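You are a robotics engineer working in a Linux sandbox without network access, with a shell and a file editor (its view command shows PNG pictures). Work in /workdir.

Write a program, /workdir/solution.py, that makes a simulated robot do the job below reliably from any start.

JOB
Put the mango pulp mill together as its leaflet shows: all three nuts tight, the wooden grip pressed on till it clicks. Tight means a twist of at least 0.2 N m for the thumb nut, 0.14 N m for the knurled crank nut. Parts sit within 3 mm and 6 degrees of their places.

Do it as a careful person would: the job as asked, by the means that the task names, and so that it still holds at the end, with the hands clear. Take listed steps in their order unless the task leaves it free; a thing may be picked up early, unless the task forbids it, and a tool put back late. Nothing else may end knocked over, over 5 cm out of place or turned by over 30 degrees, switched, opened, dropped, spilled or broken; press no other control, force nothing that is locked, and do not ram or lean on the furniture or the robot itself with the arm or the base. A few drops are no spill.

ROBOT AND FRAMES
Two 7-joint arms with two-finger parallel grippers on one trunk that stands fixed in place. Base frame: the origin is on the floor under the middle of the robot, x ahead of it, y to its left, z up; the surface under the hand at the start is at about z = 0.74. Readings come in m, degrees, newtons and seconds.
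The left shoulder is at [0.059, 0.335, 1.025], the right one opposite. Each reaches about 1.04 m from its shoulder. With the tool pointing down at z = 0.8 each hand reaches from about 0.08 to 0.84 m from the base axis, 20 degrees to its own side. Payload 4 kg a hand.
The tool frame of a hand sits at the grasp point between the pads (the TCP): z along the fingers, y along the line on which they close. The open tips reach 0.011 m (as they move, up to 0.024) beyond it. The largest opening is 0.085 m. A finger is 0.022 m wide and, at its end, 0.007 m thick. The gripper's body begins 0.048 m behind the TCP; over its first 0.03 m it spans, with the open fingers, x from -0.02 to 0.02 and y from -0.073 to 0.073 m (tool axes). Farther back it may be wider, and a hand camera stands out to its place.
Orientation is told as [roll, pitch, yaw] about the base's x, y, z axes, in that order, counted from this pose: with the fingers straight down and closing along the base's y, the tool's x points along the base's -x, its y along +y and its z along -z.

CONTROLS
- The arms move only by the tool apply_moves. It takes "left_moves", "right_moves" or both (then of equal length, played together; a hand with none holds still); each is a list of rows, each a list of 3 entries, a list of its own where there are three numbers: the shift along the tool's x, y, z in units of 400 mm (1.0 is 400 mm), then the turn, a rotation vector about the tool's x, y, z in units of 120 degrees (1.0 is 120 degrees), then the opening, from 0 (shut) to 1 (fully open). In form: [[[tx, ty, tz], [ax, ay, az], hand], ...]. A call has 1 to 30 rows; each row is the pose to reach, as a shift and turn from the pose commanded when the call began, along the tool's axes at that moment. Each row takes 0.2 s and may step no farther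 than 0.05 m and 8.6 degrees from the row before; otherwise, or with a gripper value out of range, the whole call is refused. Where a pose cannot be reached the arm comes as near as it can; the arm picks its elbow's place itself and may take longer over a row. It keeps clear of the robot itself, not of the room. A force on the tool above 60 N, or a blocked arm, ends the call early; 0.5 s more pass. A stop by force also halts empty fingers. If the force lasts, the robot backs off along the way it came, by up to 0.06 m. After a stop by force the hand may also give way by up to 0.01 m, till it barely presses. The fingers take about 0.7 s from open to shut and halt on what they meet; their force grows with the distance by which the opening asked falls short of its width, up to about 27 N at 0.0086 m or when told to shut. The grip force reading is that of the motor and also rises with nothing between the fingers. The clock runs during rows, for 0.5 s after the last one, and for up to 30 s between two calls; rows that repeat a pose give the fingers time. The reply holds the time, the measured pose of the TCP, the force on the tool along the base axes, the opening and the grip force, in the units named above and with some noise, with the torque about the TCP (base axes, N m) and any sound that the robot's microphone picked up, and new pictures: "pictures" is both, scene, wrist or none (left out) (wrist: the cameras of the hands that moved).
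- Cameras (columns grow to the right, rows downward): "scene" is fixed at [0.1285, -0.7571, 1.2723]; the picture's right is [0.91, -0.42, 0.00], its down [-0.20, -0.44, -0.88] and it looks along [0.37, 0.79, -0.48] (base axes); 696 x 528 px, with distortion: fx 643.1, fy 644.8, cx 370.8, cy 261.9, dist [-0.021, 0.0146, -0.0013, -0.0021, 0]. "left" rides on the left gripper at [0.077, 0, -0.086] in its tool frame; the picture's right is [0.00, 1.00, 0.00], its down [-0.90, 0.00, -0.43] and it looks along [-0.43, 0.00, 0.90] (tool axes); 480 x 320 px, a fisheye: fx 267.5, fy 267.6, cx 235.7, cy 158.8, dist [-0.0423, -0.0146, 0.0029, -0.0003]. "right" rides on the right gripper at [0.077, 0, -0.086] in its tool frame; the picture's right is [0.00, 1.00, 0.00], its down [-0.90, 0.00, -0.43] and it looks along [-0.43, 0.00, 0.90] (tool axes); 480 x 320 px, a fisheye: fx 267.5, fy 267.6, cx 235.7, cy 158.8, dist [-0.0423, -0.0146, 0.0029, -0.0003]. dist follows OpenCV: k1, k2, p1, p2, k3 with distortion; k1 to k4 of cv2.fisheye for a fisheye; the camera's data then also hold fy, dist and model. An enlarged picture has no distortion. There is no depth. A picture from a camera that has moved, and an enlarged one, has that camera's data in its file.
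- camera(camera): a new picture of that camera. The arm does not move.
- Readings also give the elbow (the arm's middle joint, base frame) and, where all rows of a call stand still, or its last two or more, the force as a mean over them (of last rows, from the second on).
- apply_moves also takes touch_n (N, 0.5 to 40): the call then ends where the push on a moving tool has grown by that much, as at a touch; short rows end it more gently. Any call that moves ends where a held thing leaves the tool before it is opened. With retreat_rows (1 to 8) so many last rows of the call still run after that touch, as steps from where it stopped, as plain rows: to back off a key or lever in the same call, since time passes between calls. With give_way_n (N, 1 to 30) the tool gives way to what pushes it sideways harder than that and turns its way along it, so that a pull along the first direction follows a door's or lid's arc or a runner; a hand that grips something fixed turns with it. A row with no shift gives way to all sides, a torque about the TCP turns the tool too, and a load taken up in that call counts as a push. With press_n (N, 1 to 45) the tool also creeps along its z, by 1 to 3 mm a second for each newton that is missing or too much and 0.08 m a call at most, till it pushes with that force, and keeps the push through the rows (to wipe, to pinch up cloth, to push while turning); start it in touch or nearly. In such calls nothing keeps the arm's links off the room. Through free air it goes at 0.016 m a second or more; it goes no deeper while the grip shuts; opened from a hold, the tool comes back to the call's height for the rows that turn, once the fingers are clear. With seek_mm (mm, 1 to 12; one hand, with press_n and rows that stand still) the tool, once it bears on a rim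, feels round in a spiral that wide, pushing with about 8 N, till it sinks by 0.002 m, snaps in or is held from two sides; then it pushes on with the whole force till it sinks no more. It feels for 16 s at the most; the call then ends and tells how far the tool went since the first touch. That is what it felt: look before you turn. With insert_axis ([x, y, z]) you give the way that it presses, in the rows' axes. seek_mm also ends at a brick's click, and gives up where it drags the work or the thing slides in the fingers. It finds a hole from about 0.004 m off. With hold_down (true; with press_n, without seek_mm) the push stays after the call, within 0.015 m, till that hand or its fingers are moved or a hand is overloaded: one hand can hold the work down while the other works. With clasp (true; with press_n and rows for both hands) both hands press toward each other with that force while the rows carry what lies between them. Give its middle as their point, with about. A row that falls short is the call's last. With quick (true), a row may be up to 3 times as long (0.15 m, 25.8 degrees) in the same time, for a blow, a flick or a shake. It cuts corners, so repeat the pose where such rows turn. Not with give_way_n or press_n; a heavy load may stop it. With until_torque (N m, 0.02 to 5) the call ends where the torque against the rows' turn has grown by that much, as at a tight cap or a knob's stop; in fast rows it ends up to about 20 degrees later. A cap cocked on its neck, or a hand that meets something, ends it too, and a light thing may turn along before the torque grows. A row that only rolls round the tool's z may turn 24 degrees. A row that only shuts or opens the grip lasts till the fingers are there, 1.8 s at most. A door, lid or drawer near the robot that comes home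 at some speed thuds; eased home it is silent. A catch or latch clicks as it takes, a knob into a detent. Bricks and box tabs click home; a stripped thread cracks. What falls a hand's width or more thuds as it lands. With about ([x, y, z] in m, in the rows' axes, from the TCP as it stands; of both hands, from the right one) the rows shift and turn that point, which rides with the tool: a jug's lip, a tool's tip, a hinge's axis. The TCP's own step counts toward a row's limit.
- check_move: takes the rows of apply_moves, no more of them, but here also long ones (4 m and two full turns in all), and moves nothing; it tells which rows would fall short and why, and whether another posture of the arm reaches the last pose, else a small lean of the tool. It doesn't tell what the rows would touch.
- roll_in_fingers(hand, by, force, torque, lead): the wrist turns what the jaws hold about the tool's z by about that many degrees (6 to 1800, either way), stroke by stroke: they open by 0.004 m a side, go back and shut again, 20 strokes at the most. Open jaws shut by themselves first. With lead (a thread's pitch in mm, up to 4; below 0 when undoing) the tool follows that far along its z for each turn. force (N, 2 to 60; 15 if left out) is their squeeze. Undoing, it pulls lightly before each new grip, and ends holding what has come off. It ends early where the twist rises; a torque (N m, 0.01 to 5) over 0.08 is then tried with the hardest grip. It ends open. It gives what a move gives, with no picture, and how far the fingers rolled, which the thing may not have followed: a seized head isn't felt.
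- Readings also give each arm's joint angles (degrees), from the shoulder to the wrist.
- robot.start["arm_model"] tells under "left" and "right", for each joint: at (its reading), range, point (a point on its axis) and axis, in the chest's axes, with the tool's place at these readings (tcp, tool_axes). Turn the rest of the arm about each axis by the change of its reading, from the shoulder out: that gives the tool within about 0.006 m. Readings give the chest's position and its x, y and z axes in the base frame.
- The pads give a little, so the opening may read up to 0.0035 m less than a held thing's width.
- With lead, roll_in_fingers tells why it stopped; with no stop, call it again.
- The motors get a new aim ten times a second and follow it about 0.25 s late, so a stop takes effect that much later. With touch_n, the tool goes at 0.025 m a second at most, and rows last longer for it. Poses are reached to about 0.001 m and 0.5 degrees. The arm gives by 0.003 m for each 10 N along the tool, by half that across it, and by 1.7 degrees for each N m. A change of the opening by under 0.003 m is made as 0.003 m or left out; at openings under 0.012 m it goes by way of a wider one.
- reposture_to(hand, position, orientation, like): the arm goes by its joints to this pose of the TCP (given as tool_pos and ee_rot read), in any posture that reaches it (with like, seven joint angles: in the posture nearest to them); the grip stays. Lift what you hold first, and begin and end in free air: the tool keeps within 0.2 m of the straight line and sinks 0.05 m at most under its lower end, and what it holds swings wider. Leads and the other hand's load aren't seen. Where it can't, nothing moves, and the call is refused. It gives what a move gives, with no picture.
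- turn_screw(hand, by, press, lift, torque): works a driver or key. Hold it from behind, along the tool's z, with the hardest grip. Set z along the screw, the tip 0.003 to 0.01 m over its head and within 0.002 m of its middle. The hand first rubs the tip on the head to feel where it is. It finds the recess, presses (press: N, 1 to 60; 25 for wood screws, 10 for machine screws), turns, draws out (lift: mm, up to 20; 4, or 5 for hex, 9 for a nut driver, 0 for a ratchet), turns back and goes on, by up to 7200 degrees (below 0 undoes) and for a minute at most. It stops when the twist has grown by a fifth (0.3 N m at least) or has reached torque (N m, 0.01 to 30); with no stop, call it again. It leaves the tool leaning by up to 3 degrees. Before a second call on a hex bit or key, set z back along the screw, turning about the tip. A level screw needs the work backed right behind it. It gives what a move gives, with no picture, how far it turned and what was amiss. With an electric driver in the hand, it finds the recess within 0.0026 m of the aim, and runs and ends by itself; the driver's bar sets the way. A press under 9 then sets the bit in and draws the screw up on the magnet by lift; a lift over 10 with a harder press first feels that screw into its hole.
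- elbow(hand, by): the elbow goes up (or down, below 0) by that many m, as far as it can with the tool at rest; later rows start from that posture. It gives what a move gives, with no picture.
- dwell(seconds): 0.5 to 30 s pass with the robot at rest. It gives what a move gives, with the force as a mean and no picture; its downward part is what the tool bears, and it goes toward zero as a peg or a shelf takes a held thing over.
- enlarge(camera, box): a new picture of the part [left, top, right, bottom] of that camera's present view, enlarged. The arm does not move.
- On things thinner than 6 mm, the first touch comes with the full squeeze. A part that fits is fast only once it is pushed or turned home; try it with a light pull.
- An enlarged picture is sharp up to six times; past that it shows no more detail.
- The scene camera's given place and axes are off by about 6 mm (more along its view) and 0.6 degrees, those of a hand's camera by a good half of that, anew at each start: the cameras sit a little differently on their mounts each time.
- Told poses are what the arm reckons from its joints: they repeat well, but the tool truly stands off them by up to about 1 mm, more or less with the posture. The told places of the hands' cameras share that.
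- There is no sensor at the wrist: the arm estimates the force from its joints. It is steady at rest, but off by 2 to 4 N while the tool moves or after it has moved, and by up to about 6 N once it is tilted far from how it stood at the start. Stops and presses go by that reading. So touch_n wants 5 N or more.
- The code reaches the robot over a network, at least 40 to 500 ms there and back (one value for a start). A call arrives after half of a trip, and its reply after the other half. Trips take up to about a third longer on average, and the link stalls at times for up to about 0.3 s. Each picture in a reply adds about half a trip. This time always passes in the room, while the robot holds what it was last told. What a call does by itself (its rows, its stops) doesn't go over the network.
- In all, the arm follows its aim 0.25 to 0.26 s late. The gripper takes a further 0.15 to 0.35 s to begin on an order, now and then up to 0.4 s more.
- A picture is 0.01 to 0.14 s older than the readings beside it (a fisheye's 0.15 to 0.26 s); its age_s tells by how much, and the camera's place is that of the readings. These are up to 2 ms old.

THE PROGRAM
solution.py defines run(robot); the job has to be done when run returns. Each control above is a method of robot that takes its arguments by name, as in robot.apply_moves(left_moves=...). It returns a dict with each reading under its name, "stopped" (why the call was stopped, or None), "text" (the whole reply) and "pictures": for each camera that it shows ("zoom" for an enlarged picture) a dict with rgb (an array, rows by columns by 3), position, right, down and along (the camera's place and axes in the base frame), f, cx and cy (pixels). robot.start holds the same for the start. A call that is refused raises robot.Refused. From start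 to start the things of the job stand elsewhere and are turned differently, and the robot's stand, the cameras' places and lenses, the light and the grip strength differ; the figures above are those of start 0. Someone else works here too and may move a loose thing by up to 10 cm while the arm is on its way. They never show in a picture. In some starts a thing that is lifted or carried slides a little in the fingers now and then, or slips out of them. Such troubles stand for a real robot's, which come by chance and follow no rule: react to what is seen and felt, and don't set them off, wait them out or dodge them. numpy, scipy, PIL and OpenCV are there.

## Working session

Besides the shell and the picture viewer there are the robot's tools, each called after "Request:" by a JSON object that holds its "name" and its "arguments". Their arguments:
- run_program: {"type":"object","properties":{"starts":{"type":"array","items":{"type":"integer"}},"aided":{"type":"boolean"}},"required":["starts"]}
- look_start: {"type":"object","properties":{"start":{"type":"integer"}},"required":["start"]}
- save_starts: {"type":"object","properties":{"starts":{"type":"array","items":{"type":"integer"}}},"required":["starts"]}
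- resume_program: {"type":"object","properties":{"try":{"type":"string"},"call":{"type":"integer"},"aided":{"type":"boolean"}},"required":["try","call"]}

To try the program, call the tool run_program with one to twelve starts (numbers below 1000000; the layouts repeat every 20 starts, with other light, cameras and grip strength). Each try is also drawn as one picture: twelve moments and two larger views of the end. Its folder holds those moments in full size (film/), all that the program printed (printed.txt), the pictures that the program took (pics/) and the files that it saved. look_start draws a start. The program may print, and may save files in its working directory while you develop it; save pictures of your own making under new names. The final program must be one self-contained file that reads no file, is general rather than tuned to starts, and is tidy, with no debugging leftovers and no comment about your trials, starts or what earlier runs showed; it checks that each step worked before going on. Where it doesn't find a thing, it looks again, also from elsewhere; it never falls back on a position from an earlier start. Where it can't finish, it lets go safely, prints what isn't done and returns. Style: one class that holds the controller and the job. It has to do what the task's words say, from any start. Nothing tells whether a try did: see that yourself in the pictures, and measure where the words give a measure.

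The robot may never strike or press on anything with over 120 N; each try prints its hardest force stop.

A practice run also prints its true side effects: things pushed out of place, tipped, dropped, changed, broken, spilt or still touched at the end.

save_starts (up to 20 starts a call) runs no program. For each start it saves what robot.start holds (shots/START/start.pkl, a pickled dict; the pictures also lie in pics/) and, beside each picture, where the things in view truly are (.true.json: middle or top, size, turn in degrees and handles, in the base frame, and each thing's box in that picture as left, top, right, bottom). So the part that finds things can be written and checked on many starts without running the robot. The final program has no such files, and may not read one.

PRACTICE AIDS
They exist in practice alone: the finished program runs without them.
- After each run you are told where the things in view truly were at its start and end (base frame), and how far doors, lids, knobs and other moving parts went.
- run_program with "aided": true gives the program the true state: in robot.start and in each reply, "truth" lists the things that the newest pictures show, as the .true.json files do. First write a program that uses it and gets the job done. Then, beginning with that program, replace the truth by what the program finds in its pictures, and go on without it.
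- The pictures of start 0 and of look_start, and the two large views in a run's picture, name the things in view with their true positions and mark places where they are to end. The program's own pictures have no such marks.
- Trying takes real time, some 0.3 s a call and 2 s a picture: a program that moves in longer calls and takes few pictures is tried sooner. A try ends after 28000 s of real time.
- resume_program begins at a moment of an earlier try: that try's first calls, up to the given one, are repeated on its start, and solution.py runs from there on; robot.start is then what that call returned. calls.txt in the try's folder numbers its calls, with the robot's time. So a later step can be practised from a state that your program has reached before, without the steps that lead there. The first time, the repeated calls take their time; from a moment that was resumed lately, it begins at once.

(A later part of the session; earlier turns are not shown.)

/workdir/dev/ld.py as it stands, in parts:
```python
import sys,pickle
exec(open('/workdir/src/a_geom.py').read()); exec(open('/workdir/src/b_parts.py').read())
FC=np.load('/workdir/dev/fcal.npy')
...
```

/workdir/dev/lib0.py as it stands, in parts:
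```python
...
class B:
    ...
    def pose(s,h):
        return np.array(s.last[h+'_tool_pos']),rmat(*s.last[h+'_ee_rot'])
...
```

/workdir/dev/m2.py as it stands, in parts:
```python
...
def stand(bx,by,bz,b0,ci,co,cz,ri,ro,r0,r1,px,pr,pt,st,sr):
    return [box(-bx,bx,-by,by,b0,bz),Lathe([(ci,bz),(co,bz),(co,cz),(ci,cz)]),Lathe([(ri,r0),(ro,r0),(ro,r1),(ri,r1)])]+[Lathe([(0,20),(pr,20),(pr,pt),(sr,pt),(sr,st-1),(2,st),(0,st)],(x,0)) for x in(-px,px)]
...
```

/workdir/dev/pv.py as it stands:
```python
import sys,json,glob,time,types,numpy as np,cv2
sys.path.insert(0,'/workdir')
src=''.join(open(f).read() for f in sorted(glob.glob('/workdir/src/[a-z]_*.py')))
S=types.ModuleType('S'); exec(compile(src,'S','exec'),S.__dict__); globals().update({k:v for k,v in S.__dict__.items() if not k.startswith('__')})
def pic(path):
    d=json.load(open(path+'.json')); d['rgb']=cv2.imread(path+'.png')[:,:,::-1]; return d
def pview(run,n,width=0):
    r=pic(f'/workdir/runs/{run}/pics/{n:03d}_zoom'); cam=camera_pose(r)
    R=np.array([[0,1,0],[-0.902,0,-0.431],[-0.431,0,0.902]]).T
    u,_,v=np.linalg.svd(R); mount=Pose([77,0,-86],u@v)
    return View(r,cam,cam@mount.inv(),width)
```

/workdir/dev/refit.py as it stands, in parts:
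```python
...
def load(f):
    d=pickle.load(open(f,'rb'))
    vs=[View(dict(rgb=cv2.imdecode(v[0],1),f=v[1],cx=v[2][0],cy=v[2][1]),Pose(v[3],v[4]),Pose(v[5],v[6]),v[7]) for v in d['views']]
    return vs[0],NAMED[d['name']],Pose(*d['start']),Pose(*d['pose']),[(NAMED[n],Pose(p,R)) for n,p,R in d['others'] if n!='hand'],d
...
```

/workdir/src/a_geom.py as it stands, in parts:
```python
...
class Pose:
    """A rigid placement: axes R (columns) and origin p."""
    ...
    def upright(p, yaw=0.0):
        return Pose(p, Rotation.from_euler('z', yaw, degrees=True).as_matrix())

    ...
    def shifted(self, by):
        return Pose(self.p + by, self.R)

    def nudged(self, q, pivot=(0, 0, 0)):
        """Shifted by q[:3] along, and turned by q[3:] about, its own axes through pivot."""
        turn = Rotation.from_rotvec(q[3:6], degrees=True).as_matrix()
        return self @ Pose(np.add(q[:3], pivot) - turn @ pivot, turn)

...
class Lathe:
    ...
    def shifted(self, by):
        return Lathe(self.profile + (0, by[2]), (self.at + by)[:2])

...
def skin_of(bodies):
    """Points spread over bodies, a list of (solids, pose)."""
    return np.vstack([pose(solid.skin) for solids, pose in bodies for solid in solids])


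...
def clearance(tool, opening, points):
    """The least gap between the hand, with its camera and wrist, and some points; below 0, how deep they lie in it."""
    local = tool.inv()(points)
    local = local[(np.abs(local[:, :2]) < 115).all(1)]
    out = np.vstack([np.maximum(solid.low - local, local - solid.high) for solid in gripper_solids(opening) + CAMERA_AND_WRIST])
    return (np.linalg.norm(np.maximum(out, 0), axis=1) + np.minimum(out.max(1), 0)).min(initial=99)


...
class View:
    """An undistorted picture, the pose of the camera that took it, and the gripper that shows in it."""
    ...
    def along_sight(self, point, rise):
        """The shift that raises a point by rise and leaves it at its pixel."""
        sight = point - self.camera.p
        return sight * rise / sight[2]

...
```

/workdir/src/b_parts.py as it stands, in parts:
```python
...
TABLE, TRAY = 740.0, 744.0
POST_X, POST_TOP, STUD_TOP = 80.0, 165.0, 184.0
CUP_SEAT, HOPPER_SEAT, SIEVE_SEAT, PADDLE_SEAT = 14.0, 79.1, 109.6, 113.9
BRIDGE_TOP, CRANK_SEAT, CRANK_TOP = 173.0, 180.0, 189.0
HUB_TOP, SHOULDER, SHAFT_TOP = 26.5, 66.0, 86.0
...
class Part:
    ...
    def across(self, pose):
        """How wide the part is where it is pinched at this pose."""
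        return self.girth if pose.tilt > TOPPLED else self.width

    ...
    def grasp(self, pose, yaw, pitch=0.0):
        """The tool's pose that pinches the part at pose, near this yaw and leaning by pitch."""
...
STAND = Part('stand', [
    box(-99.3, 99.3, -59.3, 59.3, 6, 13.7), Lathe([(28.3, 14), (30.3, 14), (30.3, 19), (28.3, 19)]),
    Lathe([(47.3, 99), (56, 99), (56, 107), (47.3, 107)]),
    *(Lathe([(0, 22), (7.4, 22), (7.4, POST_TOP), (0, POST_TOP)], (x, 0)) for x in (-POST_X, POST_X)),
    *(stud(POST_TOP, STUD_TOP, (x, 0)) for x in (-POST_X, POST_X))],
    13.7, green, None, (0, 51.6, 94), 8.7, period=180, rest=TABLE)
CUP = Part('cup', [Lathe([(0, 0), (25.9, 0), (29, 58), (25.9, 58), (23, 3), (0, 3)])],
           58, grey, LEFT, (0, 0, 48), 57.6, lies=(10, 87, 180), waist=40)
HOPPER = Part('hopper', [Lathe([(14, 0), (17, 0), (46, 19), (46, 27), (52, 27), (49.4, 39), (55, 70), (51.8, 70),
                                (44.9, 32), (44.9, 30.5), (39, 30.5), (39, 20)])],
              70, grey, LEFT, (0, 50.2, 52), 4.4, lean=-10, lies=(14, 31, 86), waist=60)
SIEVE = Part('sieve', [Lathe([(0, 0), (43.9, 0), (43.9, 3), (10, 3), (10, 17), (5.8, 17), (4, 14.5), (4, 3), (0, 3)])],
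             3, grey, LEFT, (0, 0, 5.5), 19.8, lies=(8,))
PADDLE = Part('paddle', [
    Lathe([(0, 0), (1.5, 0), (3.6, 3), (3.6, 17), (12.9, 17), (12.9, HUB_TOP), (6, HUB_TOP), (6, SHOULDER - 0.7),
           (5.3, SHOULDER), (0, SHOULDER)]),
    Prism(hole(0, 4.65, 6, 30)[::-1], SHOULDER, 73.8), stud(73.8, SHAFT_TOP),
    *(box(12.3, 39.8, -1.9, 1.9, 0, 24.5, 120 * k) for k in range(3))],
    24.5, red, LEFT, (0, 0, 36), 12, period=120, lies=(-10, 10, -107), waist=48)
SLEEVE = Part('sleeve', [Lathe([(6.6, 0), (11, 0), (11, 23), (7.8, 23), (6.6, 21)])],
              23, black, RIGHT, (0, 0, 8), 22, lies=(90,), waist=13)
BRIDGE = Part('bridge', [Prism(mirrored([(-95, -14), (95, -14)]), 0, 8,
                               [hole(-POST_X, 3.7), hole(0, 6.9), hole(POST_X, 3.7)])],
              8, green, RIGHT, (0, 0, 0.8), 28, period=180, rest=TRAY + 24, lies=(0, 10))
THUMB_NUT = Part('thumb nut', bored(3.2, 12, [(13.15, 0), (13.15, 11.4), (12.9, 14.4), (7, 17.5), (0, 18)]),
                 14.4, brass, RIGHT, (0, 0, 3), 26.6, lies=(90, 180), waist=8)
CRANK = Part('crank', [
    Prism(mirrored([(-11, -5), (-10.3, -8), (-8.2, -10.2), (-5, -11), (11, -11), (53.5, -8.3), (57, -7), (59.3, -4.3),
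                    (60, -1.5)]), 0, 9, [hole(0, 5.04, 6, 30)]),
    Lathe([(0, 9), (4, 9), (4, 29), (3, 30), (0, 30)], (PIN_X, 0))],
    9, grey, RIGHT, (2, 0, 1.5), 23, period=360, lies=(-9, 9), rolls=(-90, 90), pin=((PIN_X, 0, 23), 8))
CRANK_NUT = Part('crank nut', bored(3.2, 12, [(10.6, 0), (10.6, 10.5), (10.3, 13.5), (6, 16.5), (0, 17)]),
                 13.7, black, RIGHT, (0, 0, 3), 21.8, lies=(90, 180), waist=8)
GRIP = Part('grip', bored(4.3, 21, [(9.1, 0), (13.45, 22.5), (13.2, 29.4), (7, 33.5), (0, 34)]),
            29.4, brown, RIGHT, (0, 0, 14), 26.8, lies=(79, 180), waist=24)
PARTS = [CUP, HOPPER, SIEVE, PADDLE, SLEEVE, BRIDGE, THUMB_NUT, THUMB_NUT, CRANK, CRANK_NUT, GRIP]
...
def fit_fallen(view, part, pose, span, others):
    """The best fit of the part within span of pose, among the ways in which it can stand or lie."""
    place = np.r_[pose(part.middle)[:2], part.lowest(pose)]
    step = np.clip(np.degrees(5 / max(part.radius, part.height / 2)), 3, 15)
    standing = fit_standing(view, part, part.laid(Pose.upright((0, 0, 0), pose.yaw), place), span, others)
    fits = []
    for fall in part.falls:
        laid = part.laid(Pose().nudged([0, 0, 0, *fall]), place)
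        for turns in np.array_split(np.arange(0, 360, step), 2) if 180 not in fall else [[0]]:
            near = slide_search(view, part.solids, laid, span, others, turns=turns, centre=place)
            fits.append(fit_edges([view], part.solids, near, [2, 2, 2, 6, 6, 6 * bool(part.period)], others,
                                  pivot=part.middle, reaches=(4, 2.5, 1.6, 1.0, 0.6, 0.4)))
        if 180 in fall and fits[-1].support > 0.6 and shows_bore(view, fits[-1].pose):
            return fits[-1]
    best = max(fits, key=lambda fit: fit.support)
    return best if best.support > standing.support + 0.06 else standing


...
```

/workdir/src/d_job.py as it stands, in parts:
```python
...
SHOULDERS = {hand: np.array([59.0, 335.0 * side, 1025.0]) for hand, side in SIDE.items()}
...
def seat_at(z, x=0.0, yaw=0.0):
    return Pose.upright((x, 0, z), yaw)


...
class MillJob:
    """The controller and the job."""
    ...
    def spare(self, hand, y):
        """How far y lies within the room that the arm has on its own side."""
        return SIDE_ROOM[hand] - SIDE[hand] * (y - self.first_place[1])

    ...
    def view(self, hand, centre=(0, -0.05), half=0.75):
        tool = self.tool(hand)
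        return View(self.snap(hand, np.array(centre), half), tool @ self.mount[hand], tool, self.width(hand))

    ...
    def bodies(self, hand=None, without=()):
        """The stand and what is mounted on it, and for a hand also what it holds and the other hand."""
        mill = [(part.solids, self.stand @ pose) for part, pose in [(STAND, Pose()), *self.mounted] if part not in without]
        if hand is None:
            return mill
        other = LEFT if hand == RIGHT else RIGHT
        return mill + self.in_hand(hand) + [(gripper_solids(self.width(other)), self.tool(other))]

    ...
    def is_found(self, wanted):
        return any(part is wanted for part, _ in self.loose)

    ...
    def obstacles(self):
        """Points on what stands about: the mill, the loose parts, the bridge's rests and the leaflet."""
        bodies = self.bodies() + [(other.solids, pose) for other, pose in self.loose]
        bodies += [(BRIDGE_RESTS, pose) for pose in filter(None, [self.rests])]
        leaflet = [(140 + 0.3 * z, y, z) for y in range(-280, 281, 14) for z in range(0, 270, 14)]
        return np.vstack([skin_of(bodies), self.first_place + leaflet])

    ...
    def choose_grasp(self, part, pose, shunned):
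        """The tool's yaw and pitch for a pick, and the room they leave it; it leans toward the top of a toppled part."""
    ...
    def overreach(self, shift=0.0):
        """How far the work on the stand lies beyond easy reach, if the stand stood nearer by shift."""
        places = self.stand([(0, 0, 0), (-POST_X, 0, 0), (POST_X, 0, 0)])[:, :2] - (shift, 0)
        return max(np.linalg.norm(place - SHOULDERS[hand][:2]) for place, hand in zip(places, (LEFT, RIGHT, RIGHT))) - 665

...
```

```bash
cd /workdir; sed -n 330,413p src/a_geom.py; sed -n 700,770p src/d_job.py
```

```text
        slope /= 0.02 * profile.mean((1, 2))[:, None] + 1.2
        before, here, after = slope[:, :-2], slope[:, 1:-1], slope[:, 2:]
        offsets = offsets[2:-2]
        merit = (here >= before) * (here > after) * (here > 1) * here ** 0.7 * np.exp(-(offsets / reach) ** 2)
        rows, best = np.arange(len(pixels)), merit.argmax(1)
        a, b, c = before[rows, best], here[rows, best], after[rows, best]
        found = offsets[best] + 0.25 * (a - c) / np.minimum(a - 2 * b + c, -1e-6)
        weight = (merit[rows, best] > 0) * np.minimum(1, b / 4) * self.shows(pixels)
        return np.clip(found, -reach - 1, reach + 1), weight


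class Fit:
    """A fitted pose; support is the share of the model's visible edges that the picture bears out."""

    def __init__(self, pose, support, count):
        self.pose, self.support, self.count = pose, support, count


def edge_score(view, solids, pose, others=()):
    """How clearly the edges of solids at pose show in the view, within about a mm."""
    rows = visible_edges(solids, pose, view.camera.p, [view.gripper, *others])
    return view.contrast(*view.lay(rows, pose), max(1.2, view.scale(pose.p))).sum() / (len(rows) + 1)


def slide_search(view, solids, pose, span, others=(), ways=np.eye(3)[:2], turns=(0.0,), centre=None):
    """The pose whose edges match best: within span along ways, and spun about centre by one of turns."""
    scale = view.scale(pose.p)
    step = max(span / 14, 1.2 / scale)
    ticks = np.arange(-np.floor(span / step), np.floor(span / step) + 1) * step
    shifts = np.stack(np.meshgrid(*[ticks] * len(ways)), -1).reshape(-1, len(ways)) @ ways
    best = (-1.0, pose)
    for turn in turns:
        turned = pose.spun(turn, pose.p if centre is None else centre)
        rows = visible_edges(solids, turned, view.camera.p, [view.gripper, *others])
        rows = rows[view.shows(view.project(turned(rows[:, :3])))]
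        if len(rows) < 8:
            continue
        rows = rows[::len(rows) // 160 + 1]
        normals = np.tile(view.lay(rows, turned)[1], (len(shifts), 1))
        pixels = view.project(turned(rows[:, :3]) + shifts[:, None]).reshape(-1, 2)
        score = view.contrast(pixels, normals, max(1.2, 0.6 * step * scale)).reshape(len(shifts), -1).mean(1)
        if score.max() > best[0]:
            best = (score.max(), turned.shifted(shifts[score.argmax()]))
    return best[1]


def fit_edges(views, solids, pose, spread, others=(), pivot=(0, 0, 0), reaches=(1.6, 1.0, 0.6, 0.4), prior=None):
    """Fits solids to the edges in views, starting from pose.

    spread tells how far each of the three shifts and three turns may differ from prior; 0 fixes it.
    """
    prior = prior or pose
    free = np.array(spread) > 0
    stiffness = 4 / np.array(spread, float)[free] ** 2
    offset = prior.inv() @ pose
    q = np.r_[offset(pivot) - pivot, Rotation.from_matrix(offset.R).as_rotvec(degrees=True)]

    def misses(values):
        at = prior.nudged(values, pivot)
        return np.concatenate([((view.project(at(points)) - found) * normals).sum(1) / tolerance
                               for view, points, found, normals, tolerance in matches])

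    for reach in reaches:
        matches, weights = [], np.zeros(0)
        for view in views:
            rows = visible_edges(solids, pose, view.camera.p, [view.gripper, *others])
            rows = rows[view.shows(view.project(pose(rows[:, :3])))]
            if len(rows):
                pixels, normals = view.lay(rows, pose)
                width = max(2.0, reach * view.scale(pose(rows[:, :3].mean(0))))
                offsets, weight = view.nearest_edges(pixels, normals, width)
                matches.append((view, rows[:, :3], pixels + offsets[:, None] * normals, normals, 0.35 * width))
                weights = np.r_[weights, weight]
        if not matches:
            return Fit(pose, 0.0, 0)
        miss = misses(q)
        slopes = np.array([(misses(q + 0.01 * way) - miss) / 0.01 for way in np.eye(6)])[free]
        for _ in range(8):
            pulls = slopes * weights / (1 + miss ** 2)
            step = -np.linalg.solve(pulls @ slopes.T + np.diag(stiffness), pulls @ miss + stiffness * q[free])
            q[free] += step
            miss = miss + step @ slopes
        pose = prior.nudged(q, pivot)
    return Fit(pose, np.mean((np.abs(miss) < 1.8) & (weights > 0.25)), len(miss))
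        raised = Pose([*(fork.p + 110 * out)[:2], 1060], fork.R)
        parked = Pose.tool([460, self.first_place[1] + 310, 1060], heading + 180)
        self.opening[LEFT] = 30
        self.glide(LEFT, parked)
        try:
            self.glide(LEFT, raised)
            self.glide(LEFT, fork.shifted(60 * out))
            self.settle(LEFT, fork.shifted(25 * out), 1.5)
            self.move(LEFT, fork, stride=4, touch_n=8)
            self.set_opening(LEFT, 11)
            yield
        finally:
            self.set_opening(LEFT, 30)
            self.move(LEFT, self.tool(LEFT).shifted(50 * out), stride=15)
            self.glide(LEFT, raised)
            self.glide(LEFT, parked)

    def swing_crank(self, heading):
        """Carries the crank's pin round in the fork."""
        start = self.placed(CRANK).yaw
        turns = np.linspace(0, wrap(heading - start), int(abs(wrap(heading - start)) / 3) + 2)[1:]
        poses = [self.tool(LEFT).shifted(polar(PIN_X, start + turn) - polar(PIN_X, start)) for turn in turns]
        self.play(LEFT, poses + poses[-1:] * 2)
        self.note_crank(heading)

    def mount_crank_nut(self):
        seat = seat_at(PADDLE_SEAT + SHAFT_TOP - COUNTERBORE)
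        self.put(CRANK_NUT, seat, -60, hover=38, lead_in=COUNTERBORE, aim=self.aim_at_stud)
        with self.crank_held():
            self.run_down(CRANK_NUT, seat, CRANK_TOP)
            self.note_crank(self.placed(CRANK).yaw)
            self.centre_crank()

    def see_lag(self):
        """Measures how far the crank in the fork stands from its blade, by another blade, seen from beside the bridge."""
        heading, back = self.placed(CRANK).yaw, FORK - 180
        blade = max(heading + 120, heading - 120, key=lambda blade: abs(wrap(blade - self.stand.yaw, 180)))
        self.travel(RIGHT, Pose.tool(self.stand.p + polar(45, back, 255), back))
        self.match_stand(RIGHT, self.stand, 4)
        crank = self.see_crank(heading)
        self.note_crank(crank.pose.yaw if crank.support > 0.45 else heading)
        side = polar(45, blade + wrap(self.stand.yaw + 90 - blade, 180))
        self.travel(RIGHT, Pose.tool(self.stand.p + side + polar(77, back, 255), back))
        self.lag = wrap(self.placed(CRANK).yaw - self.see_paddle(heading - 3).yaw, 120)

    def centre_crank(self):
        """Tightening leaves the crank at one end of its play on the hexagon; this brings it back over its blade."""
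        tight = True
        for rounds_left in (5, 4, 3, 2, 1, 0):
            with suppress(Lost):
                self.set_opening(RIGHT, 34)
                self.set_opening(LEFT, 0)
                self.see_lag()
                if not rounds_left or (tight and abs(self.lag) < 3.5):
                    break
                tight = False
                self.shift_crank(-self.lag)
                tight = True
        if not tight:
            raise Failed('the crank nut did not get tight again')

    def shift_crank(self, turn):
        """Eases the nut, holds the paddle down by it, carries the crank round with the shut fork, and tightens again."""
        self.pinch_crank_nut(-190)
        axis = self.tool(RIGHT).p
        self.sweep(RIGHT, axis, 110)
        self.play(RIGHT, [self.tool(RIGHT)] * 3, press_n=10, hold_down=True)
        self.swing_crank(self.placed(CRANK).yaw + turn)
        self.set_opening(LEFT, 11)
        self.rise(RIGHT, 3)
        self.sweep(RIGHT, axis, -65)
```

```bash
cd /workdir; ls runs/034_start66 | head -100; grep -v '^  #' runs/034_start66/log.txt | cut -c1-170 | head -120
```

```text
calls.txt
film
film.png
fit001.jpg
fit001.pkl
fit002.jpg
fit002.pkl
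fit003.jpg
fit003.pkl
fit004.jpg
fit004.pkl
fit005.jpg
fit005.pkl
fit006.jpg
fit006.pkl
fit007.jpg
fit007.pkl
fit008.jpg
fit008.pkl
fit009.jpg
fit009.pkl
fit010.jpg
fit010.pkl
fit011.jpg
fit011.pkl
fit012.jpg
fit012.pkl
fit013.jpg
fit013.pkl
fit014.jpg
fit014.pkl
fit015.jpg
fit015.pkl
fit016.jpg
fit016.pkl
fit017.jpg
fit017.pkl
fit018.jpg
fit018.pkl
fit019.jpg
fit019.pkl
fit020.jpg
fit020.pkl
fit021.jpg
fit021.pkl
fit022.jpg
fit022.pkl
fit023.jpg
fit023.pkl
fit024.jpg
fit024.pkl
fit025.jpg
fit025.pkl
fit026.jpg
fit026.pkl
fit027.jpg
fit027.pkl
fit028.jpg
fit028.pkl
fit029.jpg
fit029.pkl
fit030.jpg
fit030.pkl
fit031.jpg
fit031.pkl
fit032.jpg
fit032.pkl
fit033.jpg
fit033.pkl
fit034.jpg
fit034.pkl
fit035.jpg
fit035.pkl
fit036.jpg
fit036.pkl
fit037.jpg
fit037.pkl
fit038.jpg
fit038.pkl
fit039.jpg
fit039.pkl
fit040.jpg
fit040.pkl
fit041.jpg
fit041.pkl
fit042.jpg
fit042.pkl
fit043.jpg
fit043.pkl
fit044.jpg
fit044.pkl
fit045.jpg
fit045.pkl
fit046.jpg
fit046.pkl
fit047.jpg
fit047.pkl
fit048.jpg
fit048.pkl
fit049.jpg
ATTEMPT
MOUNT_BRIDGE
TAKE bridge
SURVEY bridge
  SPOT bridge (729 -311 75)
  FIT1 bridge (735.1 -303.5 767.6 | 0.0 0.0 76.1) d [0.55, 0.63, -0.37] sup 0.48 n 205
  FIT2 bridge (734.4 -303.4 766.5 | 4.3 0.2 75.9) d [-0.14, 0.04, -1.49] sup 0.47 n 204
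  FIT3 bridge (730.9 -316.6 766.8 | -4.3 1.2 -102.7) d [-0.45, -0.31, -1.23] sup 0.46 n 204
  FIT4 bridge (723.1 -314.2 783.8 | -0.4 9.7 72.4) d [0.4, 0.21, -0.69] sup 0.27 n 223
  FIT5 bridge (722.3 -302.0 783.4 | -1.0 10.2 -96.8) d [-0.06, 0.17, -1.13] sup 0.28 n 204
  SPOT thumb nut (377 -200 -0) (373 -270 -0)
  FIT6 thumb nut (378.3 -199.3 742.0 | 0.0 0.0 0.0) d [-0.21, 0.09, -2.04] sup 0.86 n 102
  FIT7 thumb nut (378.4 -199.0 740.0 | 0.0 0.0 0.0) d [0.05, -0.02, 0.0] sup 0.86 n 102
  FIT8 thumb nut (374.1 -269.8 741.8 | 0.0 0.0 0.0) d [0.17, 0.05, -2.15] sup 0.95 n 119
  FIT9 thumb nut (374.2 -269.8 740.0 | 0.0 0.0 0.0) d [0.01, 0.03, 0.0] sup 0.97 n 119
  SPOT crank (492 -276 -91) (490 -326 86) (284 -86 90) (266 -236 64)
  FIT10 crank (493.3 -276.4 744.3 | 0.0 0.0 -93.4) d [-0.01, 0.27, 0.31] sup 0.94 n 269
  FIT11 crank (493.4 -276.4 744.0 | 0.0 0.0 -93.4) d [-0.0, -0.02, 0.0] sup 0.95 n 269
  SPOT crank nut (369 -348 -0)
  FIT12 crank nut (369.1 -349.3 745.3 | 0.0 0.0 0.0) d [-0.25, 0.48, 1.32] sup 0.68 n 84
  FIT13 sleeve (369.3 -350.2 742.9 | 0.0 0.0 0.0) d [0.17, -0.93, -1.11] sup 0.44 n 149
  FIT14 grip (371.8 -345.8 743.9 | 0.0 0.0 0.0) d [-0.5, -0.38, -0.1] sup 0.29 n 89
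  FIT15 crank nut (369.1 -349.6 744.0 | 0.0 0.0 0.0) d [0.01, -0.03, 0.0] sup 0.62 n 84
  SPOT grip (427 -366 -0)
  FIT16 grip (427.6 -366.7 746.0 | 0.0 0.0 0.0) d [-0.35, 0.45, 2.04] sup 0.92 n 115
  FIT17 sleeve (427.8 -372.0 744.2 | 0.0 0.0 0.0) d [-0.38, -0.18, 0.22] sup 0.21 n 147
  FIT18 crank nut (428.3 -374.4 744.3 | 0.0 0.0 0.0) d [0.13, 0.05, 0.31] sup 0.48 n 84
  FIT19 grip (427.9 -367.2 744.0 | 0.0 0.0 0.0) d [0.0, 0.03, 0.0] sup 0.92 n 115
  SPOT bridge (745 -245 -0) (713 -378 -0)
  FIT20 bridge (746.3 -235.7 767.7 | 0.0 0.0 1.4) d [-0.24, 0.93, -0.31] sup 0.09 n 226
  FIT21 bridge (749.1 -233.7 768.7 | 4.4 -2.6 78.8) d [0.5, 0.93, 0.74] sup 0.36 n 138
  FIT22 bridge (749.1 -233.8 768.8 | -4.5 2.5 -101.3) d [0.49, 0.91, 0.77] sup 0.37 n 139
  FIT23 bridge (733.1 -236.3 783.8 | 6.5 9.4 67.1) d [-1.15, 1.01, -0.71] sup 0.41 n 157
  FIT24 bridge (734.0 -231.4 784.3 | -5.3 7.1 -96.8) d [-0.63, 0.58, -0.15] sup 0.39 n 134
  FIT25 bridge (689.4 -380.1 768.1 | 0.0 0.0 0.2) d [0.48, -0.39, 0.08] sup 0.13 n 229
  FIT26 bridge (712.5 -384.9 768.1 | 4.5 -0.5 76.4) d [-0.39, 0.72, 0.09] sup 0.25 n 204
  FIT27 bridge (712.5 -384.9 768.1 | -4.6 0.6 -103.4) d [-0.35, 0.73, 0.05] sup 0.25 n 204
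  FIT28 bridge (697.7 -381.0 783.9 | 5.2 8.2 67.9) d [-0.96, -0.69, -0.62] sup 0.27 n 203
  FIT29 bridge (697.5 -382.5 783.6 | -6.5 6.2 -97.9) d [-1.43, 0.5, -0.88] sup 0.22 n 221
  SPOT bridge (734 -308 75)
  FIT30 bridge (735.9 -312.7 767.0 | 0.0 0.0 76.4) d [0.93, -0.19, -1.05] sup 0.48 n 206
  FIT31 bridge (737.8 -299.3 766.5 | 4.6 1.0 75.4) d [-0.38, 0.38, -1.5] sup 0.48 n 204
  FIT32 bridge (737.5 -299.1 766.9 | -4.6 -0.9 -104.5) d [-0.07, 0.56, -1.08] sup 0.47 n 204
  FIT33 bridge (726.0 -309.8 783.6 | -3.6 9.9 71.0) d [0.27, 0.18, -0.87] sup 0.31 n 208
  FIT34 bridge (735.5 -299.1 784.6 | -0.1 10.7 -103.6) d [0.39, -0.13, 0.07] sup 0.26 n 205
  SPOT bridge (750 -238 -0) (715 -371 -0)
  FIT35 bridge (742.9 -221.9 767.7 | 0.0 0.0 -4.6) d [-0.66, 0.47, -0.26] sup 0.07 n 229
  FIT36 bridge (755.4 -226.1 766.4 | 4.5 -0.6 77.0) d [-0.1, 0.27, -1.58] sup 0.32 n 182
  FIT37 bridge (755.4 -226.1 766.4 | -4.5 0.6 -103.0) d [-0.09, 0.26, -1.61] sup 0.32 n 182
  FIT38 bridge (741.4 -224.0 782.5 | 7.3 8.3 68.2) d [-1.84, 0.96, -1.95] sup 0.28 n 205
  FIT39 bridge (720.3 -258.2 784.0 | -4.0 7.0 -87.6) d [-1.13, -0.51, -0.45] sup 0.31 n 209
  FIT40 bridge (691.0 -380.6 767.6 | 0.0 0.0 0.6) d [0.34, -1.29, -0.39] sup 0.15 n 229
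  FIT41 bridge (716.1 -381.2 768.1 | 4.6 2.2 74.3) d [-0.54, 0.09, 0.07] sup 0.28 n 170
  FIT42 bridge (716.9 -381.5 767.2 | -4.5 -2.0 -105.5) d [-1.77, -0.12, -0.76] sup 0.29 n 173
  FIT43 bridge (704.1 -376.1 782.3 | 4.9 10.5 66.6) d [-2.31, -0.1, -2.16] sup 0.34 n 153
  FIT44 bridge (703.5 -372.3 783.7 | -7.1 10.0 -94.7) d [-1.25, 0.32, -0.78] sup 0.29 n 196
  SPOT bridge (745 -318 75)
  FIT45 bridge (750.1 -308.5 766.9 | 0.0 0.0 76.3) d [0.31, 0.68, -1.11] sup 0.45 n 220
  FIT46 bridge (748.4 -308.3 766.2 | 7.4 -0.8 76.6) d [-1.35, 0.87, -1.85] sup 0.48 n 218
  FIT47 bridge (745.3 -319.3 767.0 | -7.7 -2.0 -104.6) d [-1.24, 1.41, -1.03] sup 0.47 n 216
  FIT48 bridge (741.0 -317.8 784.3 | -3.1 12.7 71.2) d [1.06, 1.67, -0.16] sup 0.47 n 239
  FIT49 bridge (743.7 -308.7 783.1 | 2.9 13.1 -98.4) d [0.85, -0.2, -1.39] sup 0.54 n 198
CHOOSE_GRASP bridge
  GRASP (740.4 -308.7 790.3 | 2.9 13.1 -98.4) tilt 13 (np.float64(-99.01971363463413), 0, 12) room 12.0
  FIT50 bridge (733.2 -302.4 767.9 | 0.0 0.0 -103.8) d [0.12, 0.3, -0.1] sup 0.14 n 184
  FIT51 bridge (736.5 -310.3 767.9 | -1.6 1.7 60.5) d [0.89, -0.05, -0.1] sup 0.23 n 198
  FIT52 bridge (733.8 -308.1 768.0 | 1.9 -3.6 -122.1) d [0.0, 0.24, 0.04] sup 0.23 n 160
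  FIT53 bridge (735.2 -310.6 784.6 | 2.1 10.6 60.6) d [0.69, 0.19, 0.09] sup 0.25 n 178
  FIT54 bridge (736.5 -308.2 785.8 | 1.2 13.4 -116.6) d [0.69, 0.25, 1.35] sup 0.12 n 197
SURVEY bridge
  SPOT bridge (729 -311 75)
  FIT55 bridge (736.0 -303.5 766.9 | 0.0 0.0 76.2) d [0.88, -0.08, -1.05] sup 0.48 n 205
  FIT56 bridge (734.5 -303.2 766.8 | 4.3 0.3 75.9) d [-0.6, 0.28, -1.24] sup 0.49 n 204
  FIT57 bridge (731.1 -316.5 766.9 | -4.3 1.2 -102.6) d [-0.14, -0.16, -1.12] sup 0.47 n 204
  FIT58 bridge (722.2 -314.5 783.6 | -0.8 8.4 72.7) d [-0.47, -0.09, -0.93] sup 0.25 n 223
  FIT59 bridge (723.3 -302.1 783.7 | -0.7 10.8 -96.9) d [0.35, 0.02, -0.83] sup 0.29 n 204
  SPOT thumb nut (378 -202 -0) (373 -270 -0)
  FIT60 thumb nut (378.2 -199.5 741.7 | 0.0 0.0 0.0) d [-0.19, 0.1, -2.3] sup 0.81 n 102
  FIT61 thumb nut (378.3 -199.2 740.0 | 0.0 0.0 0.0) d [0.03, -0.02, 0.0] sup 0.86 n 102
  FIT62 thumb nut (374.4 -270.0 741.9 | 0.0 0.0 0.0) d [-0.16, -0.14, -2.11] sup 0.97 n 119
  FIT63 thumb nut (374.5 -270.0 740.0 | 0.0 0.0 0.0) d [-0.01, 0.04, 0.0] sup 0.95 n 119
  SPOT crank (493 -276 -91) (491 -326 86) (283 -86 86) (283 -220 82)
  FIT64 crank (493.5 -276.5 744.4 | 0.0 0.0 -93.3) d [-0.43, 0.16, 0.35] sup 0.96 n 269
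  FIT65 crank (493.6 -276.5 744.0 | 0.0 0.0 -93.3) d [-0.0, -0.03, 0.0] sup 0.96 n 269
  SPOT crank nut (370 -348 -0)
  FIT66 crank nut (369.1 -348.5 744.2 | 0.0 0.0 0.0) d [-0.2, 0.6, 0.16] sup 0.55 n 84
  FIT67 sleeve (369.6 -349.1 744.2 | 0.0 0.0 0.0) d [-0.1, 0.11, 0.25] sup 0.36 n 148
  FIT68 grip (372.0 -346.0 743.9 | 0.0 0.0 0.0) d [-0.27, -0.63, -0.07] sup 0.29 n 89
  FIT69 crank nut (369.1 -348.6 744.0 | 0.0 0.0 0.0) d [-0.01, 0.01, 0.0] sup 0.52 n 84
  SPOT grip (427 -366 -0)
  FIT70 grip (427.8 -366.7 746.3 | 0.0 0.0 0.0) d [-0.05, 0.39, 2.29] sup 0.90 n 115
  FIT71 sleeve (428.2 -372.3 744.0 | 0.0 0.0 0.0) d [-0.24, -0.46, 0.05] sup 0.27 n 147
  FIT72 crank nut (428.5 -374.4 744.3 | 0.0 0.0 0.0) d [0.07, 0.09, 0.34] sup 0.40 n 84
  FIT73 grip (428.2 -367.3 744.0 | 0.0 0.0 0.0) d [0.01, 0.04, 0.0] sup 0.90 n 115
  SPOT bridge (745 -245 -0) (713 -378 -0)
  FIT74 bridge (747.0 -235.3 767.8 | 0.0 0.0 2.7) d [-0.18, 1.36, -0.22] sup 0.09 n 196
  FIT75 bridge (749.5 -233.6 768.7 | 4.4 -2.4 78.7) d [0.35, 1.02, 0.68] sup 0.39 n 140
  FIT76 bridge (749.4 -233.5 768.8 | -4.3 3.4 -100.3) d [0.26, -0.8, 0.77] sup 0.41 n 140
  FIT77 bridge (733.6 -236.3 783.8 | 6.4 9.5 67.0) d [-1.29, 0.99, -0.73] sup 0.41 n 157
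  FIT78 bridge (734.8 -232.5 783.7 | -4.5 11.4 -92.4) d [-0.44, -0.53, -0.76] sup 0.39 n 137
  FIT79 bridge (690.1 -377.2 768.6 | 0.0 0.0 -3.5) d [0.65, 0.43, 0.63] sup 0.15 n 229
  FIT80 bridge (713.0 -384.7 768.2 | 4.6 -0.4 76.5) d [-0.47, 0.95, 0.21] sup 0.25 n 204
  FIT81 bridge (713.0 -384.7 768.2 | -4.5 0.5 -103.5) d [-0.49, 0.92, 0.24] sup 0.26 n 204
  FIT82 bridge (698.2 -380.8 784.0 | 5.1 7.7 68.6) d [-1.01, -0.51, -0.51] sup 0.25 n 203
  FIT83 bridge (697.0 -385.2 783.9 | -6.5 9.7 -94.4) d [-0.51, -0.27, -0.57] sup 0.26 n 222
  SPOT bridge (732 -308 75)
  FIT84 bridge (735.8 -313.1 767.3 | 0.0 0.0 76.4) d [0.95, -0.59, -0.72] sup 0.48 n 206
  FIT85 bridge (737.9 -299.5 766.7 | 4.5 1.1 75.3) d [-0.2, 0.14, -1.31] sup 0.47 n 204
  FIT86 bridge (737.8 -299.5 766.7 | -4.6 -1.1 -104.7) d [-0.24, 0.17, -1.26] sup 0.46 n 204
  FIT87 bridge (722.0 -309.2 782.9 | 4.0 7.5 70.5) d [-1.06, 0.11, -1.61] sup 0.37 n 204
  FIT88 bridge (722.4 -299.1 783.4 | -6.0 11.9 -92.7) d [-0.96, -0.17, -1.12] sup 0.42 n 222
  SPOT bridge (747 -238 -0) (716 -375 -0)
  FIT89 bridge (743.3 -221.7 768.0 | 0.0 0.0 -5.8) d [-0.22, 0.68, -0.05] sup 0.08 n 229
  FIT90 bridge (755.9 -226.4 766.5 | 4.3 -1.2 77.2) d [0.41, 1.96, -1.46] sup 0.31 n 179
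  FIT91 bridge (756.0 -226.4 766.3 | -4.2 1.7 -102.3) d [0.55, 1.89, -1.67] sup 0.34 n 179
  FIT92 bridge (743.6 -225.7 783.7 | -3.5 7.8 69.5) d [0.34, -0.78, -0.83] sup 0.31 n 204
  FIT93 bridge (721.4 -258.3 783.5 | -3.8 7.3 -87.5) d [-0.04, -0.62, -1.04] sup 0.30 n 210
  FIT94 bridge (692.5 -374.9 767.9 | 0.0 0.0 -3.4) d [0.67, -0.38, -0.08] sup 0.14 n 230
  FIT95 bridge (716.3 -381.7 768.2 | 4.5 3.3 73.3) d [-1.5, -1.19, 0.22] sup 0.30 n 171
  FIT96 bridge (716.4 -381.7 768.2 | -4.4 -3.5 -106.9) d [-1.44, -1.22, 0.15] sup 0.29 n 173
```

```bash
cd /workdir; python3 - <<'E'
import re
p='src/b_parts.py'; s=open(p).read()
s=s.replace("""place), span, others)
    fits = []
    for fall in part.falls:""","""place), span, others)
    place += view.along_sight(place, min(0, TRAY - place[2]))  # what has fallen has left its rests
    fits = []
    for fall in part.falls:""")
open(p,'w').write(s)
E
grep -n "left its rests" src/b_parts.py; cat dev/mock.py; ls shots | head -30; ls runs | tail -30; grep -h -B3 -A3 "room 0.0" runs/028_*/log.txt | grep -v '^  #' | cut -c1-160 | head -60
```

```text
232:    place += view.along_sight(place, min(0, TRAY - place[2]))  # what has fallen has left its rests
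import sys,pickle,json,os
os.makedirs('/tmp/mock',exist_ok=True); os.chdir('/tmp/mock')
exec(open('/workdir/solution.py').read())
S=int(sys.argv[1]); st=pickle.load(open(f'/workdir/shots/{S}/start.pkl','rb'))
T=[t for c in('scene','left','right') for t in json.load(open(f'/workdir/shots/{S}/pics/000_{c}.true.json'))['things']]
NM={'pulp mill stand':STAND,'pulp cup':CUP,'mill hopper':HOPPER,'sieve disc':SIEVE,'mill paddle':PADDLE,'shaft sleeve':SLEEVE,'mill bridge':BRIDGE,'mill crank':CRANK,'thumb nut':THUMB_NUT,'knurled crank nut':CRANK_NUT,'crank grip':GRIP}
W={}
for t in T:
    if t['name'] in NM: W[(t['name'],tuple(t['centre']))]=[NM[t['name']],Pose.upright((*(np.array(t['centre'][:2])*1e3),NM[t['name']].rest),t['yaw'])]
W=list(W.values())
class R:
    class Refused(Exception): pass
    start=st
    def __init__(s):
        s.P={h:Pose.tool(np.array(st[h+'_tool_pos'])*1e3) for h in SIDE}; s.w={h:85. for h in SIDE}; s.y={h:0. for h in SIDE}; s.t=0; s.roll=0; s.far=0
    def rep(s,**k):
        r=dict(stopped=None,text='',clock=s.t,pictures={})
        for h in SIDE:
            r.update({h+'_tool_pos':list(s.P[h].p/1e3),h+'_ee_rot':list(Rotation.from_matrix(s.P[h].R@FINGERS_DOWN).as_euler('xyz',degrees=True)),h+'_opening':s.w[h]/1e3,h+'_contact_force':[0,0,0],h+'_moment':[0,0,0],h+'_elbow':[0.2,SIDE[h]*0.4,1.3],h+'_joint angles':[0]*6+[150-SIDE[h]*s.y[h]]})
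        r.update(k); return r
    def apply_moves(s,pictures,**k):
        h=LEFT if 'left_moves' in k else RIGHT; rows=k[h+'_moves']; assert 1<=len(rows)<=30,len(rows); P0=s.P[h]; j=_JOB[0]; out={}
        for t,a,w in rows:
            P=P0@Pose(np.array(t)*400,Rotation.from_rotvec(np.array(a)*120,degrees=True).as_matrix()); d=s.P[h].inv()@P
            assert np.linalg.norm(d.p)<=50 and np.degrees(Rotation.from_matrix(d.R).magnitude())<=8.6,(d.p,ps(d))
            if s.w[h]<12 and len(j.mounted)==0: [x.__setitem__(1,x[1].shifted(P.p-s.P[h].p)) for x in W if x[0] is STAND and not j.held[h]]
            s.y[h]+=wrap(P.yaw-s.P[h].yaw); s.P[h]=P; s.t+=.2
            reach=np.linalg.norm(P([0,0,-310])-SHOULDERS[h])
            if reach>725 or reach<270: log('!!! REACH',h,reach,ps(P))
            if abs(150-SIDE[h]*s.y[h])>170: log('!!! J7',h,s.y[h])
        if 'touch_n' in k and j.held[h]: s.P[h]=s.P[h].shifted(9*UP*(s.P[h].p[2]<getattr(j,'gz',0))); out['stopped']='touch' if s.P[h].p[2]<getattr(j,'gz',0)+1 else None
        if k.get('press_n',0)>25: out['heard']='snap'
        s.w[h]=w*85 if w>0 else getattr(j,'wanted',STAND).width; s.t+=1
        return s.rep(**out)
    def enlarge(s,camera,box): s.t+=.5; return dict(pictures={'zoom':dict(rgb=np.random.randint(0,255,(480,480,3),np.uint8),f=300.,cx=240,cy=240)})
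    def camera(s,camera): return dict(pictures={camera:st['pictures'][camera]})
    def dwell(s,seconds): return s.rep()
    def elbow(s,hand,by): return s.rep()
    def roll_in_fingers(s,hand,by,lead,torque):
        s.roll+=900; s.t+=65; d=s.roll>2500; s.roll*=s.roll<4400; s.P[hand]=Pose.tool(s.P[hand].p,29); s.y[hand]=-331+20
        return s.rep(**{'fingers rolled':900.,'stopped':'the twist rose' if d else None})
_tk=MillJob.pinch
def tk(s,part,*a): s.wanted=part; return _tk(s,part,*a)
MillJob.pinch=tk
_lw=MillJob.lower
def lw(s,hand,goal,slack): s.gz=goal.p[2]; return _lw(s,hand,goal,slack)
MillJob.lower=lw
fit_mount=lambda p,m,o:Fit(m,1,1)
_spot=lambda v,part,*a,**k:[p for q,p in W if q is part]
_f0=_fit; _ss=slide_search
def _fit(views,solids,pose,spread,others=(),**k):
    _f0(views,solids,pose,spread,others,reaches=(1,)); return Fit(pose.spun(-4,pose.p) if solids is PADDLE.solids and _JOB[0].lag==0 else pose,.9,99)
def slide_search(v,s,p,*a,**k): _ss(v,s,p,1,*a[1:2],**{x:y for x,y in k.items() if x=='ways'}); return p
edge_score=lambda v,s,p,o:-abs(wrap(p.yaw-_JOB[0].hy))
_sc=MillJob.see_crank
def sc(s,yaw,droop=0): s.hy=yaw; return _sc(s,yaw,droop)
MillJob.see_crank=sc
run(R())
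0
1
10
11
12
13
14
15
16
17
18
19
2
3
4
5
6
7
8
9
027_start8
028_start40
028_start41
028_start42
028_start43
028_start47
028_start48
028_start49
028_start50
028_start56
028_start57
028_start58
028_start59
029_start43
030_start43
031_start60
031_start61
031_start62
031_start63
031_start64
031_start65
031_start66
031_start68
031_start69
031_start70
031_start71
031_start77
032_start64
033_start64
034_start66
MOUNT_BRIDGE
TAKE bridge
CHOOSE_GRASP bridge
  GRASP (597.2 -205.5 768.0 | 0.0 0.0 92.5) tilt 0 (np.float64(272.4778647402908), 0) room 0.0
--
MOUNT_BRIDGE
TAKE bridge
CHOOSE_GRASP bridge
  GRASP (489.4 -287.5 768.0 | 0.0 0.0 89.3) tilt 0 (np.float64(269.32597347404635), 0) room 0.0
--
MOUNT_BRIDGE
TAKE bridge
CHOOSE_GRASP bridge
  GRASP (588.2 -328.0 768.0 | 0.0 0.0 84.1) tilt 0 (np.float64(264.0850651263066), 0) room 0.0
--
MOUNT_BRIDGE
TAKE bridge
CHOOSE_GRASP bridge
  GRASP (531.1 -245.3 768.0 | 0.0 0.0 84.7) tilt 0 (np.float64(264.69617892867365), 0) room 0.0
--
MOUNT_BRIDGE
TAKE bridge
CHOOSE_GRASP bridge
  GRASP (478.4 -230.2 768.0 | 0.0 0.0 81.9) tilt 0 (np.float64(261.9139133828148), 0) room 0.0
```

```bash
cd /workdir; cat > dev/rooms.py <<'E'
exec(open('/workdir/dev/pv.py').read())
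import pickle
NM={'pulp mill stand':STAND,'pulp cup':CUP,'mill hopper':HOPPER,'sieve disc':SIEVE,'mill paddle':PADDLE,'shaft sleeve':SLEEVE,'mill bridge':BRIDGE,'mill crank':CRANK,'thumb nut':THUMB_NUT,'knurled crank nut':CRANK_NUT,'crank grip':GRIP}
for n in range(20):
    st=pickle.load(open(f'/workdir/shots/{n}/start.pkl','rb'))
    T=[t for c in('scene','left','right') for t in json.load(open(f'/workdir/shots/{n}/pics/000_{c}.true.json'))['things']]
    W={}
    for t in T:
        if t['name'] in NM:
            p=NM[t['name']]; pose=Pose.upright((*(np.array(t['centre'][:2])*1e3),p.rest),t['yaw'])
            if p is CRANK: pose=pose.nudged([-24.5,0,0,0,0,0])
            W[(t['name'],tuple(t['centre']))]=(p,pose)
    W=list(W.values())
    class R: start=st
    j=MillJob(R); j.stand=next(q for p,q in W if p is STAND); j.first_place=j.stand.p
    if j.overreach()>0:
        sh=next(s for s in range(10,400,5) if j.overreach(s)<-15); j.stand=j.stand.shifted([-sh,0,0])
    j.loose=[(p,q) for p,q in W if p is not STAND]
    seats=[seat_at(CUP_SEAT),seat_at(HOPPER_SEAT),seat_at(SIEVE_SEAT),seat_at(PADDLE_SEAT),seat_at(PADDLE_SEAT+HUB_TOP),seat_at(POST_TOP),seat_at(BRIDGE_TOP,-POST_X),seat_at(BRIDGE_TOP,POST_X),seat_at(CRANK_SEAT),seat_at(CRANK_TOP),seat_at(CRANK_TOP,50)]
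    out=[]
    for part,seat in zip(PARTS,seats):
        if not j.is_found(part): out.append(part.name+' ?'); continue
        seen=j.loose.pop([o for o,_ in j.loose].index(part))[1]
        y,pi,room=j.choose_grasp(part,seen,[])
        if part is BRIDGE:
            j.rests=seen; room2=j.choose_grasp(part,seen,[])[2]; out.append('(%.0f)'%room2)
        out.append('%s %.0f%s'%(part.name[:6],room,'/%d'%pi if pi else '')); j.mounted.append((part,seat))
    print(n,*out,sep=' | ')
E
python3 dev/rooms.py
```

```text
0 | cup 12 | hopper 12 | sieve 12 | paddle 12 | sleeve 12 | (12) | bridge 12 | thumb  12 | thumb  12 | crank 12 | crank  12 | grip 12
1 | cup 12 | hopper 12 | sieve 12 | paddle 12 | sleeve 12 | (12) | bridge 12 | thumb  12 | thumb  12 | crank 12 | crank  12/4 | grip 12
2 | cup 12 | hopper 12 | sieve 12 | paddle 12 | sleeve 12 | (12) | bridge 12 | thumb  12 | thumb  12 | crank 12 | crank  12 | grip 12
3 | cup 12 | hopper 12 | sieve 12 | paddle 12 | sleeve 12 | (12) | bridge 12 | thumb  12 | thumb  12 | crank 12 | crank  12 | grip 12
4 | cup 12 | hopper 12 | sieve 12 | paddle 12 | sleeve 12 | (12) | bridge 12 | thumb  12 | thumb  12 | crank 12 | crank  12 | grip 12
5 | cup 12 | hopper 12 | sieve 12 | paddle 11 | sleeve 12 | (1) | bridge 1/-12 | thumb  12 | thumb  12 | crank 12 | crank  12 | grip 12
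6 | cup 12 | hopper 12 | sieve 12 | paddle 12 | sleeve 12 | (-6) | bridge -6 | thumb  12 | thumb  12 | crank 12 | crank  12 | grip 12
7 | cup 12 | hopper 12 | sieve 12 | paddle 12 | sleeve 12 | (12) | bridge 12 | thumb  12 | thumb  12 | crank 12 | crank  12 | grip 12
8 | cup 12 | hopper 12 | sieve 12 | paddle 12/-12 | sleeve 12/-4 | (-30) | bridge -30 | thumb  12 | thumb  12 | crank -3 | crank  12 | grip 12
9 | cup 12 | hopper 12 | sieve 12 | paddle 12 | sleeve 12 | (11) | bridge 11 | thumb  12 | thumb  12 | crank 12 | crank  12 | grip 12
10 | cup 12 | hopper 12 | sieve 12 | paddle 12 | sleeve 12 | (-17) | bridge -17 | thumb  12 | thumb  12/4 | crank 12 | crank  12/-4 | grip 12
11 | cup 12 | hopper 12 | sieve 12 | paddle 5/-8 | sleeve 12 | (-16) | bridge -16 | thumb  12 | thumb  12 | crank 12 | crank  12 | grip 12
12 | cup 12 | hopper 12 | sieve 12 | paddle 12 | sleeve 12 | (12) | bridge 12 | thumb  12 | thumb  12 | crank 12 | crank  12 | grip 12
13 | cup 12 | hopper 12 | sieve 12 | paddle 12 | sleeve 12 | (12) | bridge 12 | thumb  10/-4 | thumb  12/-8 | crank 12 | crank  12/8 | grip 12
14 | cup 12 | hopper 12 | sieve 12 | paddle 12/-4 | sleeve 12 | (-6) | bridge -6/12 | thumb  12 | thumb  12 | crank 12 | crank  12 | grip 12
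15 | cup 12 | hopper 12 | sieve 12 | paddle 12 | sleeve 12 | (12) | bridge 12 | thumb  12 | thumb  12 | crank 12 | crank  12 | grip 12
16 | cup 12 | hopper 12 | sieve 12 | paddle 12 | sleeve 12 | (4) | bridge 4/12 | thumb  12 | thumb  12 | crank 12 | crank  12 | grip 12
17 | cup 12 | hopper 12 | sieve 12 | paddle 12 | sleeve 12 | (12) | bridge 12 | thumb  12 | thumb  12 | crank 12 | crank  12 | grip 12
18 | cup 12 | hopper 12 | sieve 12 | paddle 12 | sleeve 12 | (-12) | bridge -12 | thumb  12 | thumb  12 | crank 12 | crank  12 | grip 12
19 | cup 12 | hopper 12 | sieve 10 | paddle 12 | sleeve 12 | (-14) | bridge -14 | thumb  12 | thumb  12 | crank 12 | crank  12/-8 | grip 12
```

```bash
cd /workdir; cat > dev/t_bridge.py <<'E'
exec(open('/workdir/dev/pv.py').read())
import pickle
d='/workdir/runs/034_start66/'
for k in (1,20,30,35,45,50):
    r=pickle.load(open(d+'fit%03d.pkl'%k,'rb')); jpg,f,c,cp,cR,tp,tR,w=r['views'][0]
    v=View(dict(rgb=cv2.imdecode(jpg,1),f=f,cx=c[0],cy=c[1]),Pose(cp,cR),Pose(tp,tR),w)
    guess={1:(729,-311,75),20:(745,-245,0),30:(734,-308,75),35:(750,-238,0),45:(745,-318,75),50:(740,-309,-99)}[k]
    t=time.time(); fit=fit_fallen(v,BRIDGE,Pose.upright((*guess[:2],768),guess[2]),9 if guess[2] else 28,[])
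    print(k,np.round(fit.pose.p,1),round(fit.pose.yaw,1),round(fit.pose.tilt,1),round(fit.support,2),fit.count,round(time.time()-t,1))
E
python3 dev/t_bridge.py
```

```text
1 [ 759.2 -313.2  739.4] 75.1 1.2 0.99 205 15.0
20 [ 772.5 -239.6  744.1] -101.9 2.3 0.48 143 16.1
30 [ 760.  -313.5  739.1] 76.9 0.8 1.0 206 12.9
35 [ 775.  -238.6  742.4] 78.6 2.7 0.41 206 13.1
45 [ 759.9 -314.4  739.6] 75.9 0.9 0.96 220 10.6
50 [ 742.1 -308.4  743.7] 90.9 2.7 0.3 184 8.1
```

```bash
cd /workdir; python3 - <<'E'
s=open('dev/rooms.py').read()
s=s.replace("""        if part is BRIDGE:
            j.rests""","""        if room<5:
            tool=part.grasp(seen,y,pi); o=part.across(seen)+20; hand=part.hand
            wrist, lean = tool([0, 0, -310]), 180 - tool.tilt; reach = np.linalg.norm(wrist - SHOULDERS[hand])
            print('   ',n,part.name,np.round(seen.p),round(seen.yaw),'yaw',round(y),pi,'stand',np.round(j.stand.p),round(j.stand.yaw),'reach',round(reach),'spare',round(j.spare(hand,wrist[1])),
              'mill %.0f'%clearance(tool,o,skin_of(j.bodies())),[(p.name,round(clearance(tool,o,skin_of([(p.solids,q)]))),np.round(q.p[:2]).tolist()) for p,q in j.loose if clearance(tool,o,skin_of([(p.solids,q)]))<8],'all %.0f'%clearance(tool,o,j.obstacles()))
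        if part is BRIDGE:
            j.rests""").replace("print(n,*out,sep=' | ')","")
open('dev/rooms2.py','w').write(s)
E
python3 dev/rooms2.py
```

```text
    5 bridge [ 584. -348.  768.] -91 yaw 89 -12 stand [430. -43. 740.] -19 reach 535 spare 195 mill 99 [] all 1
    6 bridge [ 570. -291.  768.] -93 yaw -93 0 stand [459.  -7. 740.] -19 reach 519 spare 286 mill 99 [] all -6
    8 bridge [ 598. -204.  768.] -87 yaw -87 0 stand [420.  68. 740.] 108 reach 560 spare 298 mill 99 [] all -30
    8 crank [ 522. -198.  744.] -87 yaw -87 0 stand [420.  68. 740.] 108 reach 485 spare 302 mill 99 [] all -3
    10 bridge [ 494. -289.  768.] -91 yaw -91 0 stand [370. -42. 740.] -153 reach 444 spare 323 mill 99 [] all -17
    11 paddle [494. 190. 744.] -89 yaw 15 -8 stand [364.   4. 740.] -42 reach 429 spare 316 mill 88 [] all 5
    11 bridge [ 519. -270.  768.] -95 yaw 85 0 stand [364.   4. 740.] -42 reach 471 spare 296 mill 99 [] all -16
    14 bridge [ 563. -302.  768.] -89 yaw -89 12 stand [421. -23. 740.] 163 reach 512 spare 221 mill 99 [] all -6
    16 bridge [ 587. -327.  768.] -96 yaw -96 12 stand [474. -40. 740.] 37 reach 529 spare 214 mill 99 [] all 4
    18 bridge [ 532. -246.  768.] -95 yaw -95 0 stand [383.  25. 740.] -95 reach 488 spare 299 mill 99 [] all -12
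    19 bridge [ 479. -229.  768.] -98 yaw 82 0 stand [350.  24. 740.] 169 reach 440 spare 317 mill 99 [] all -14
```

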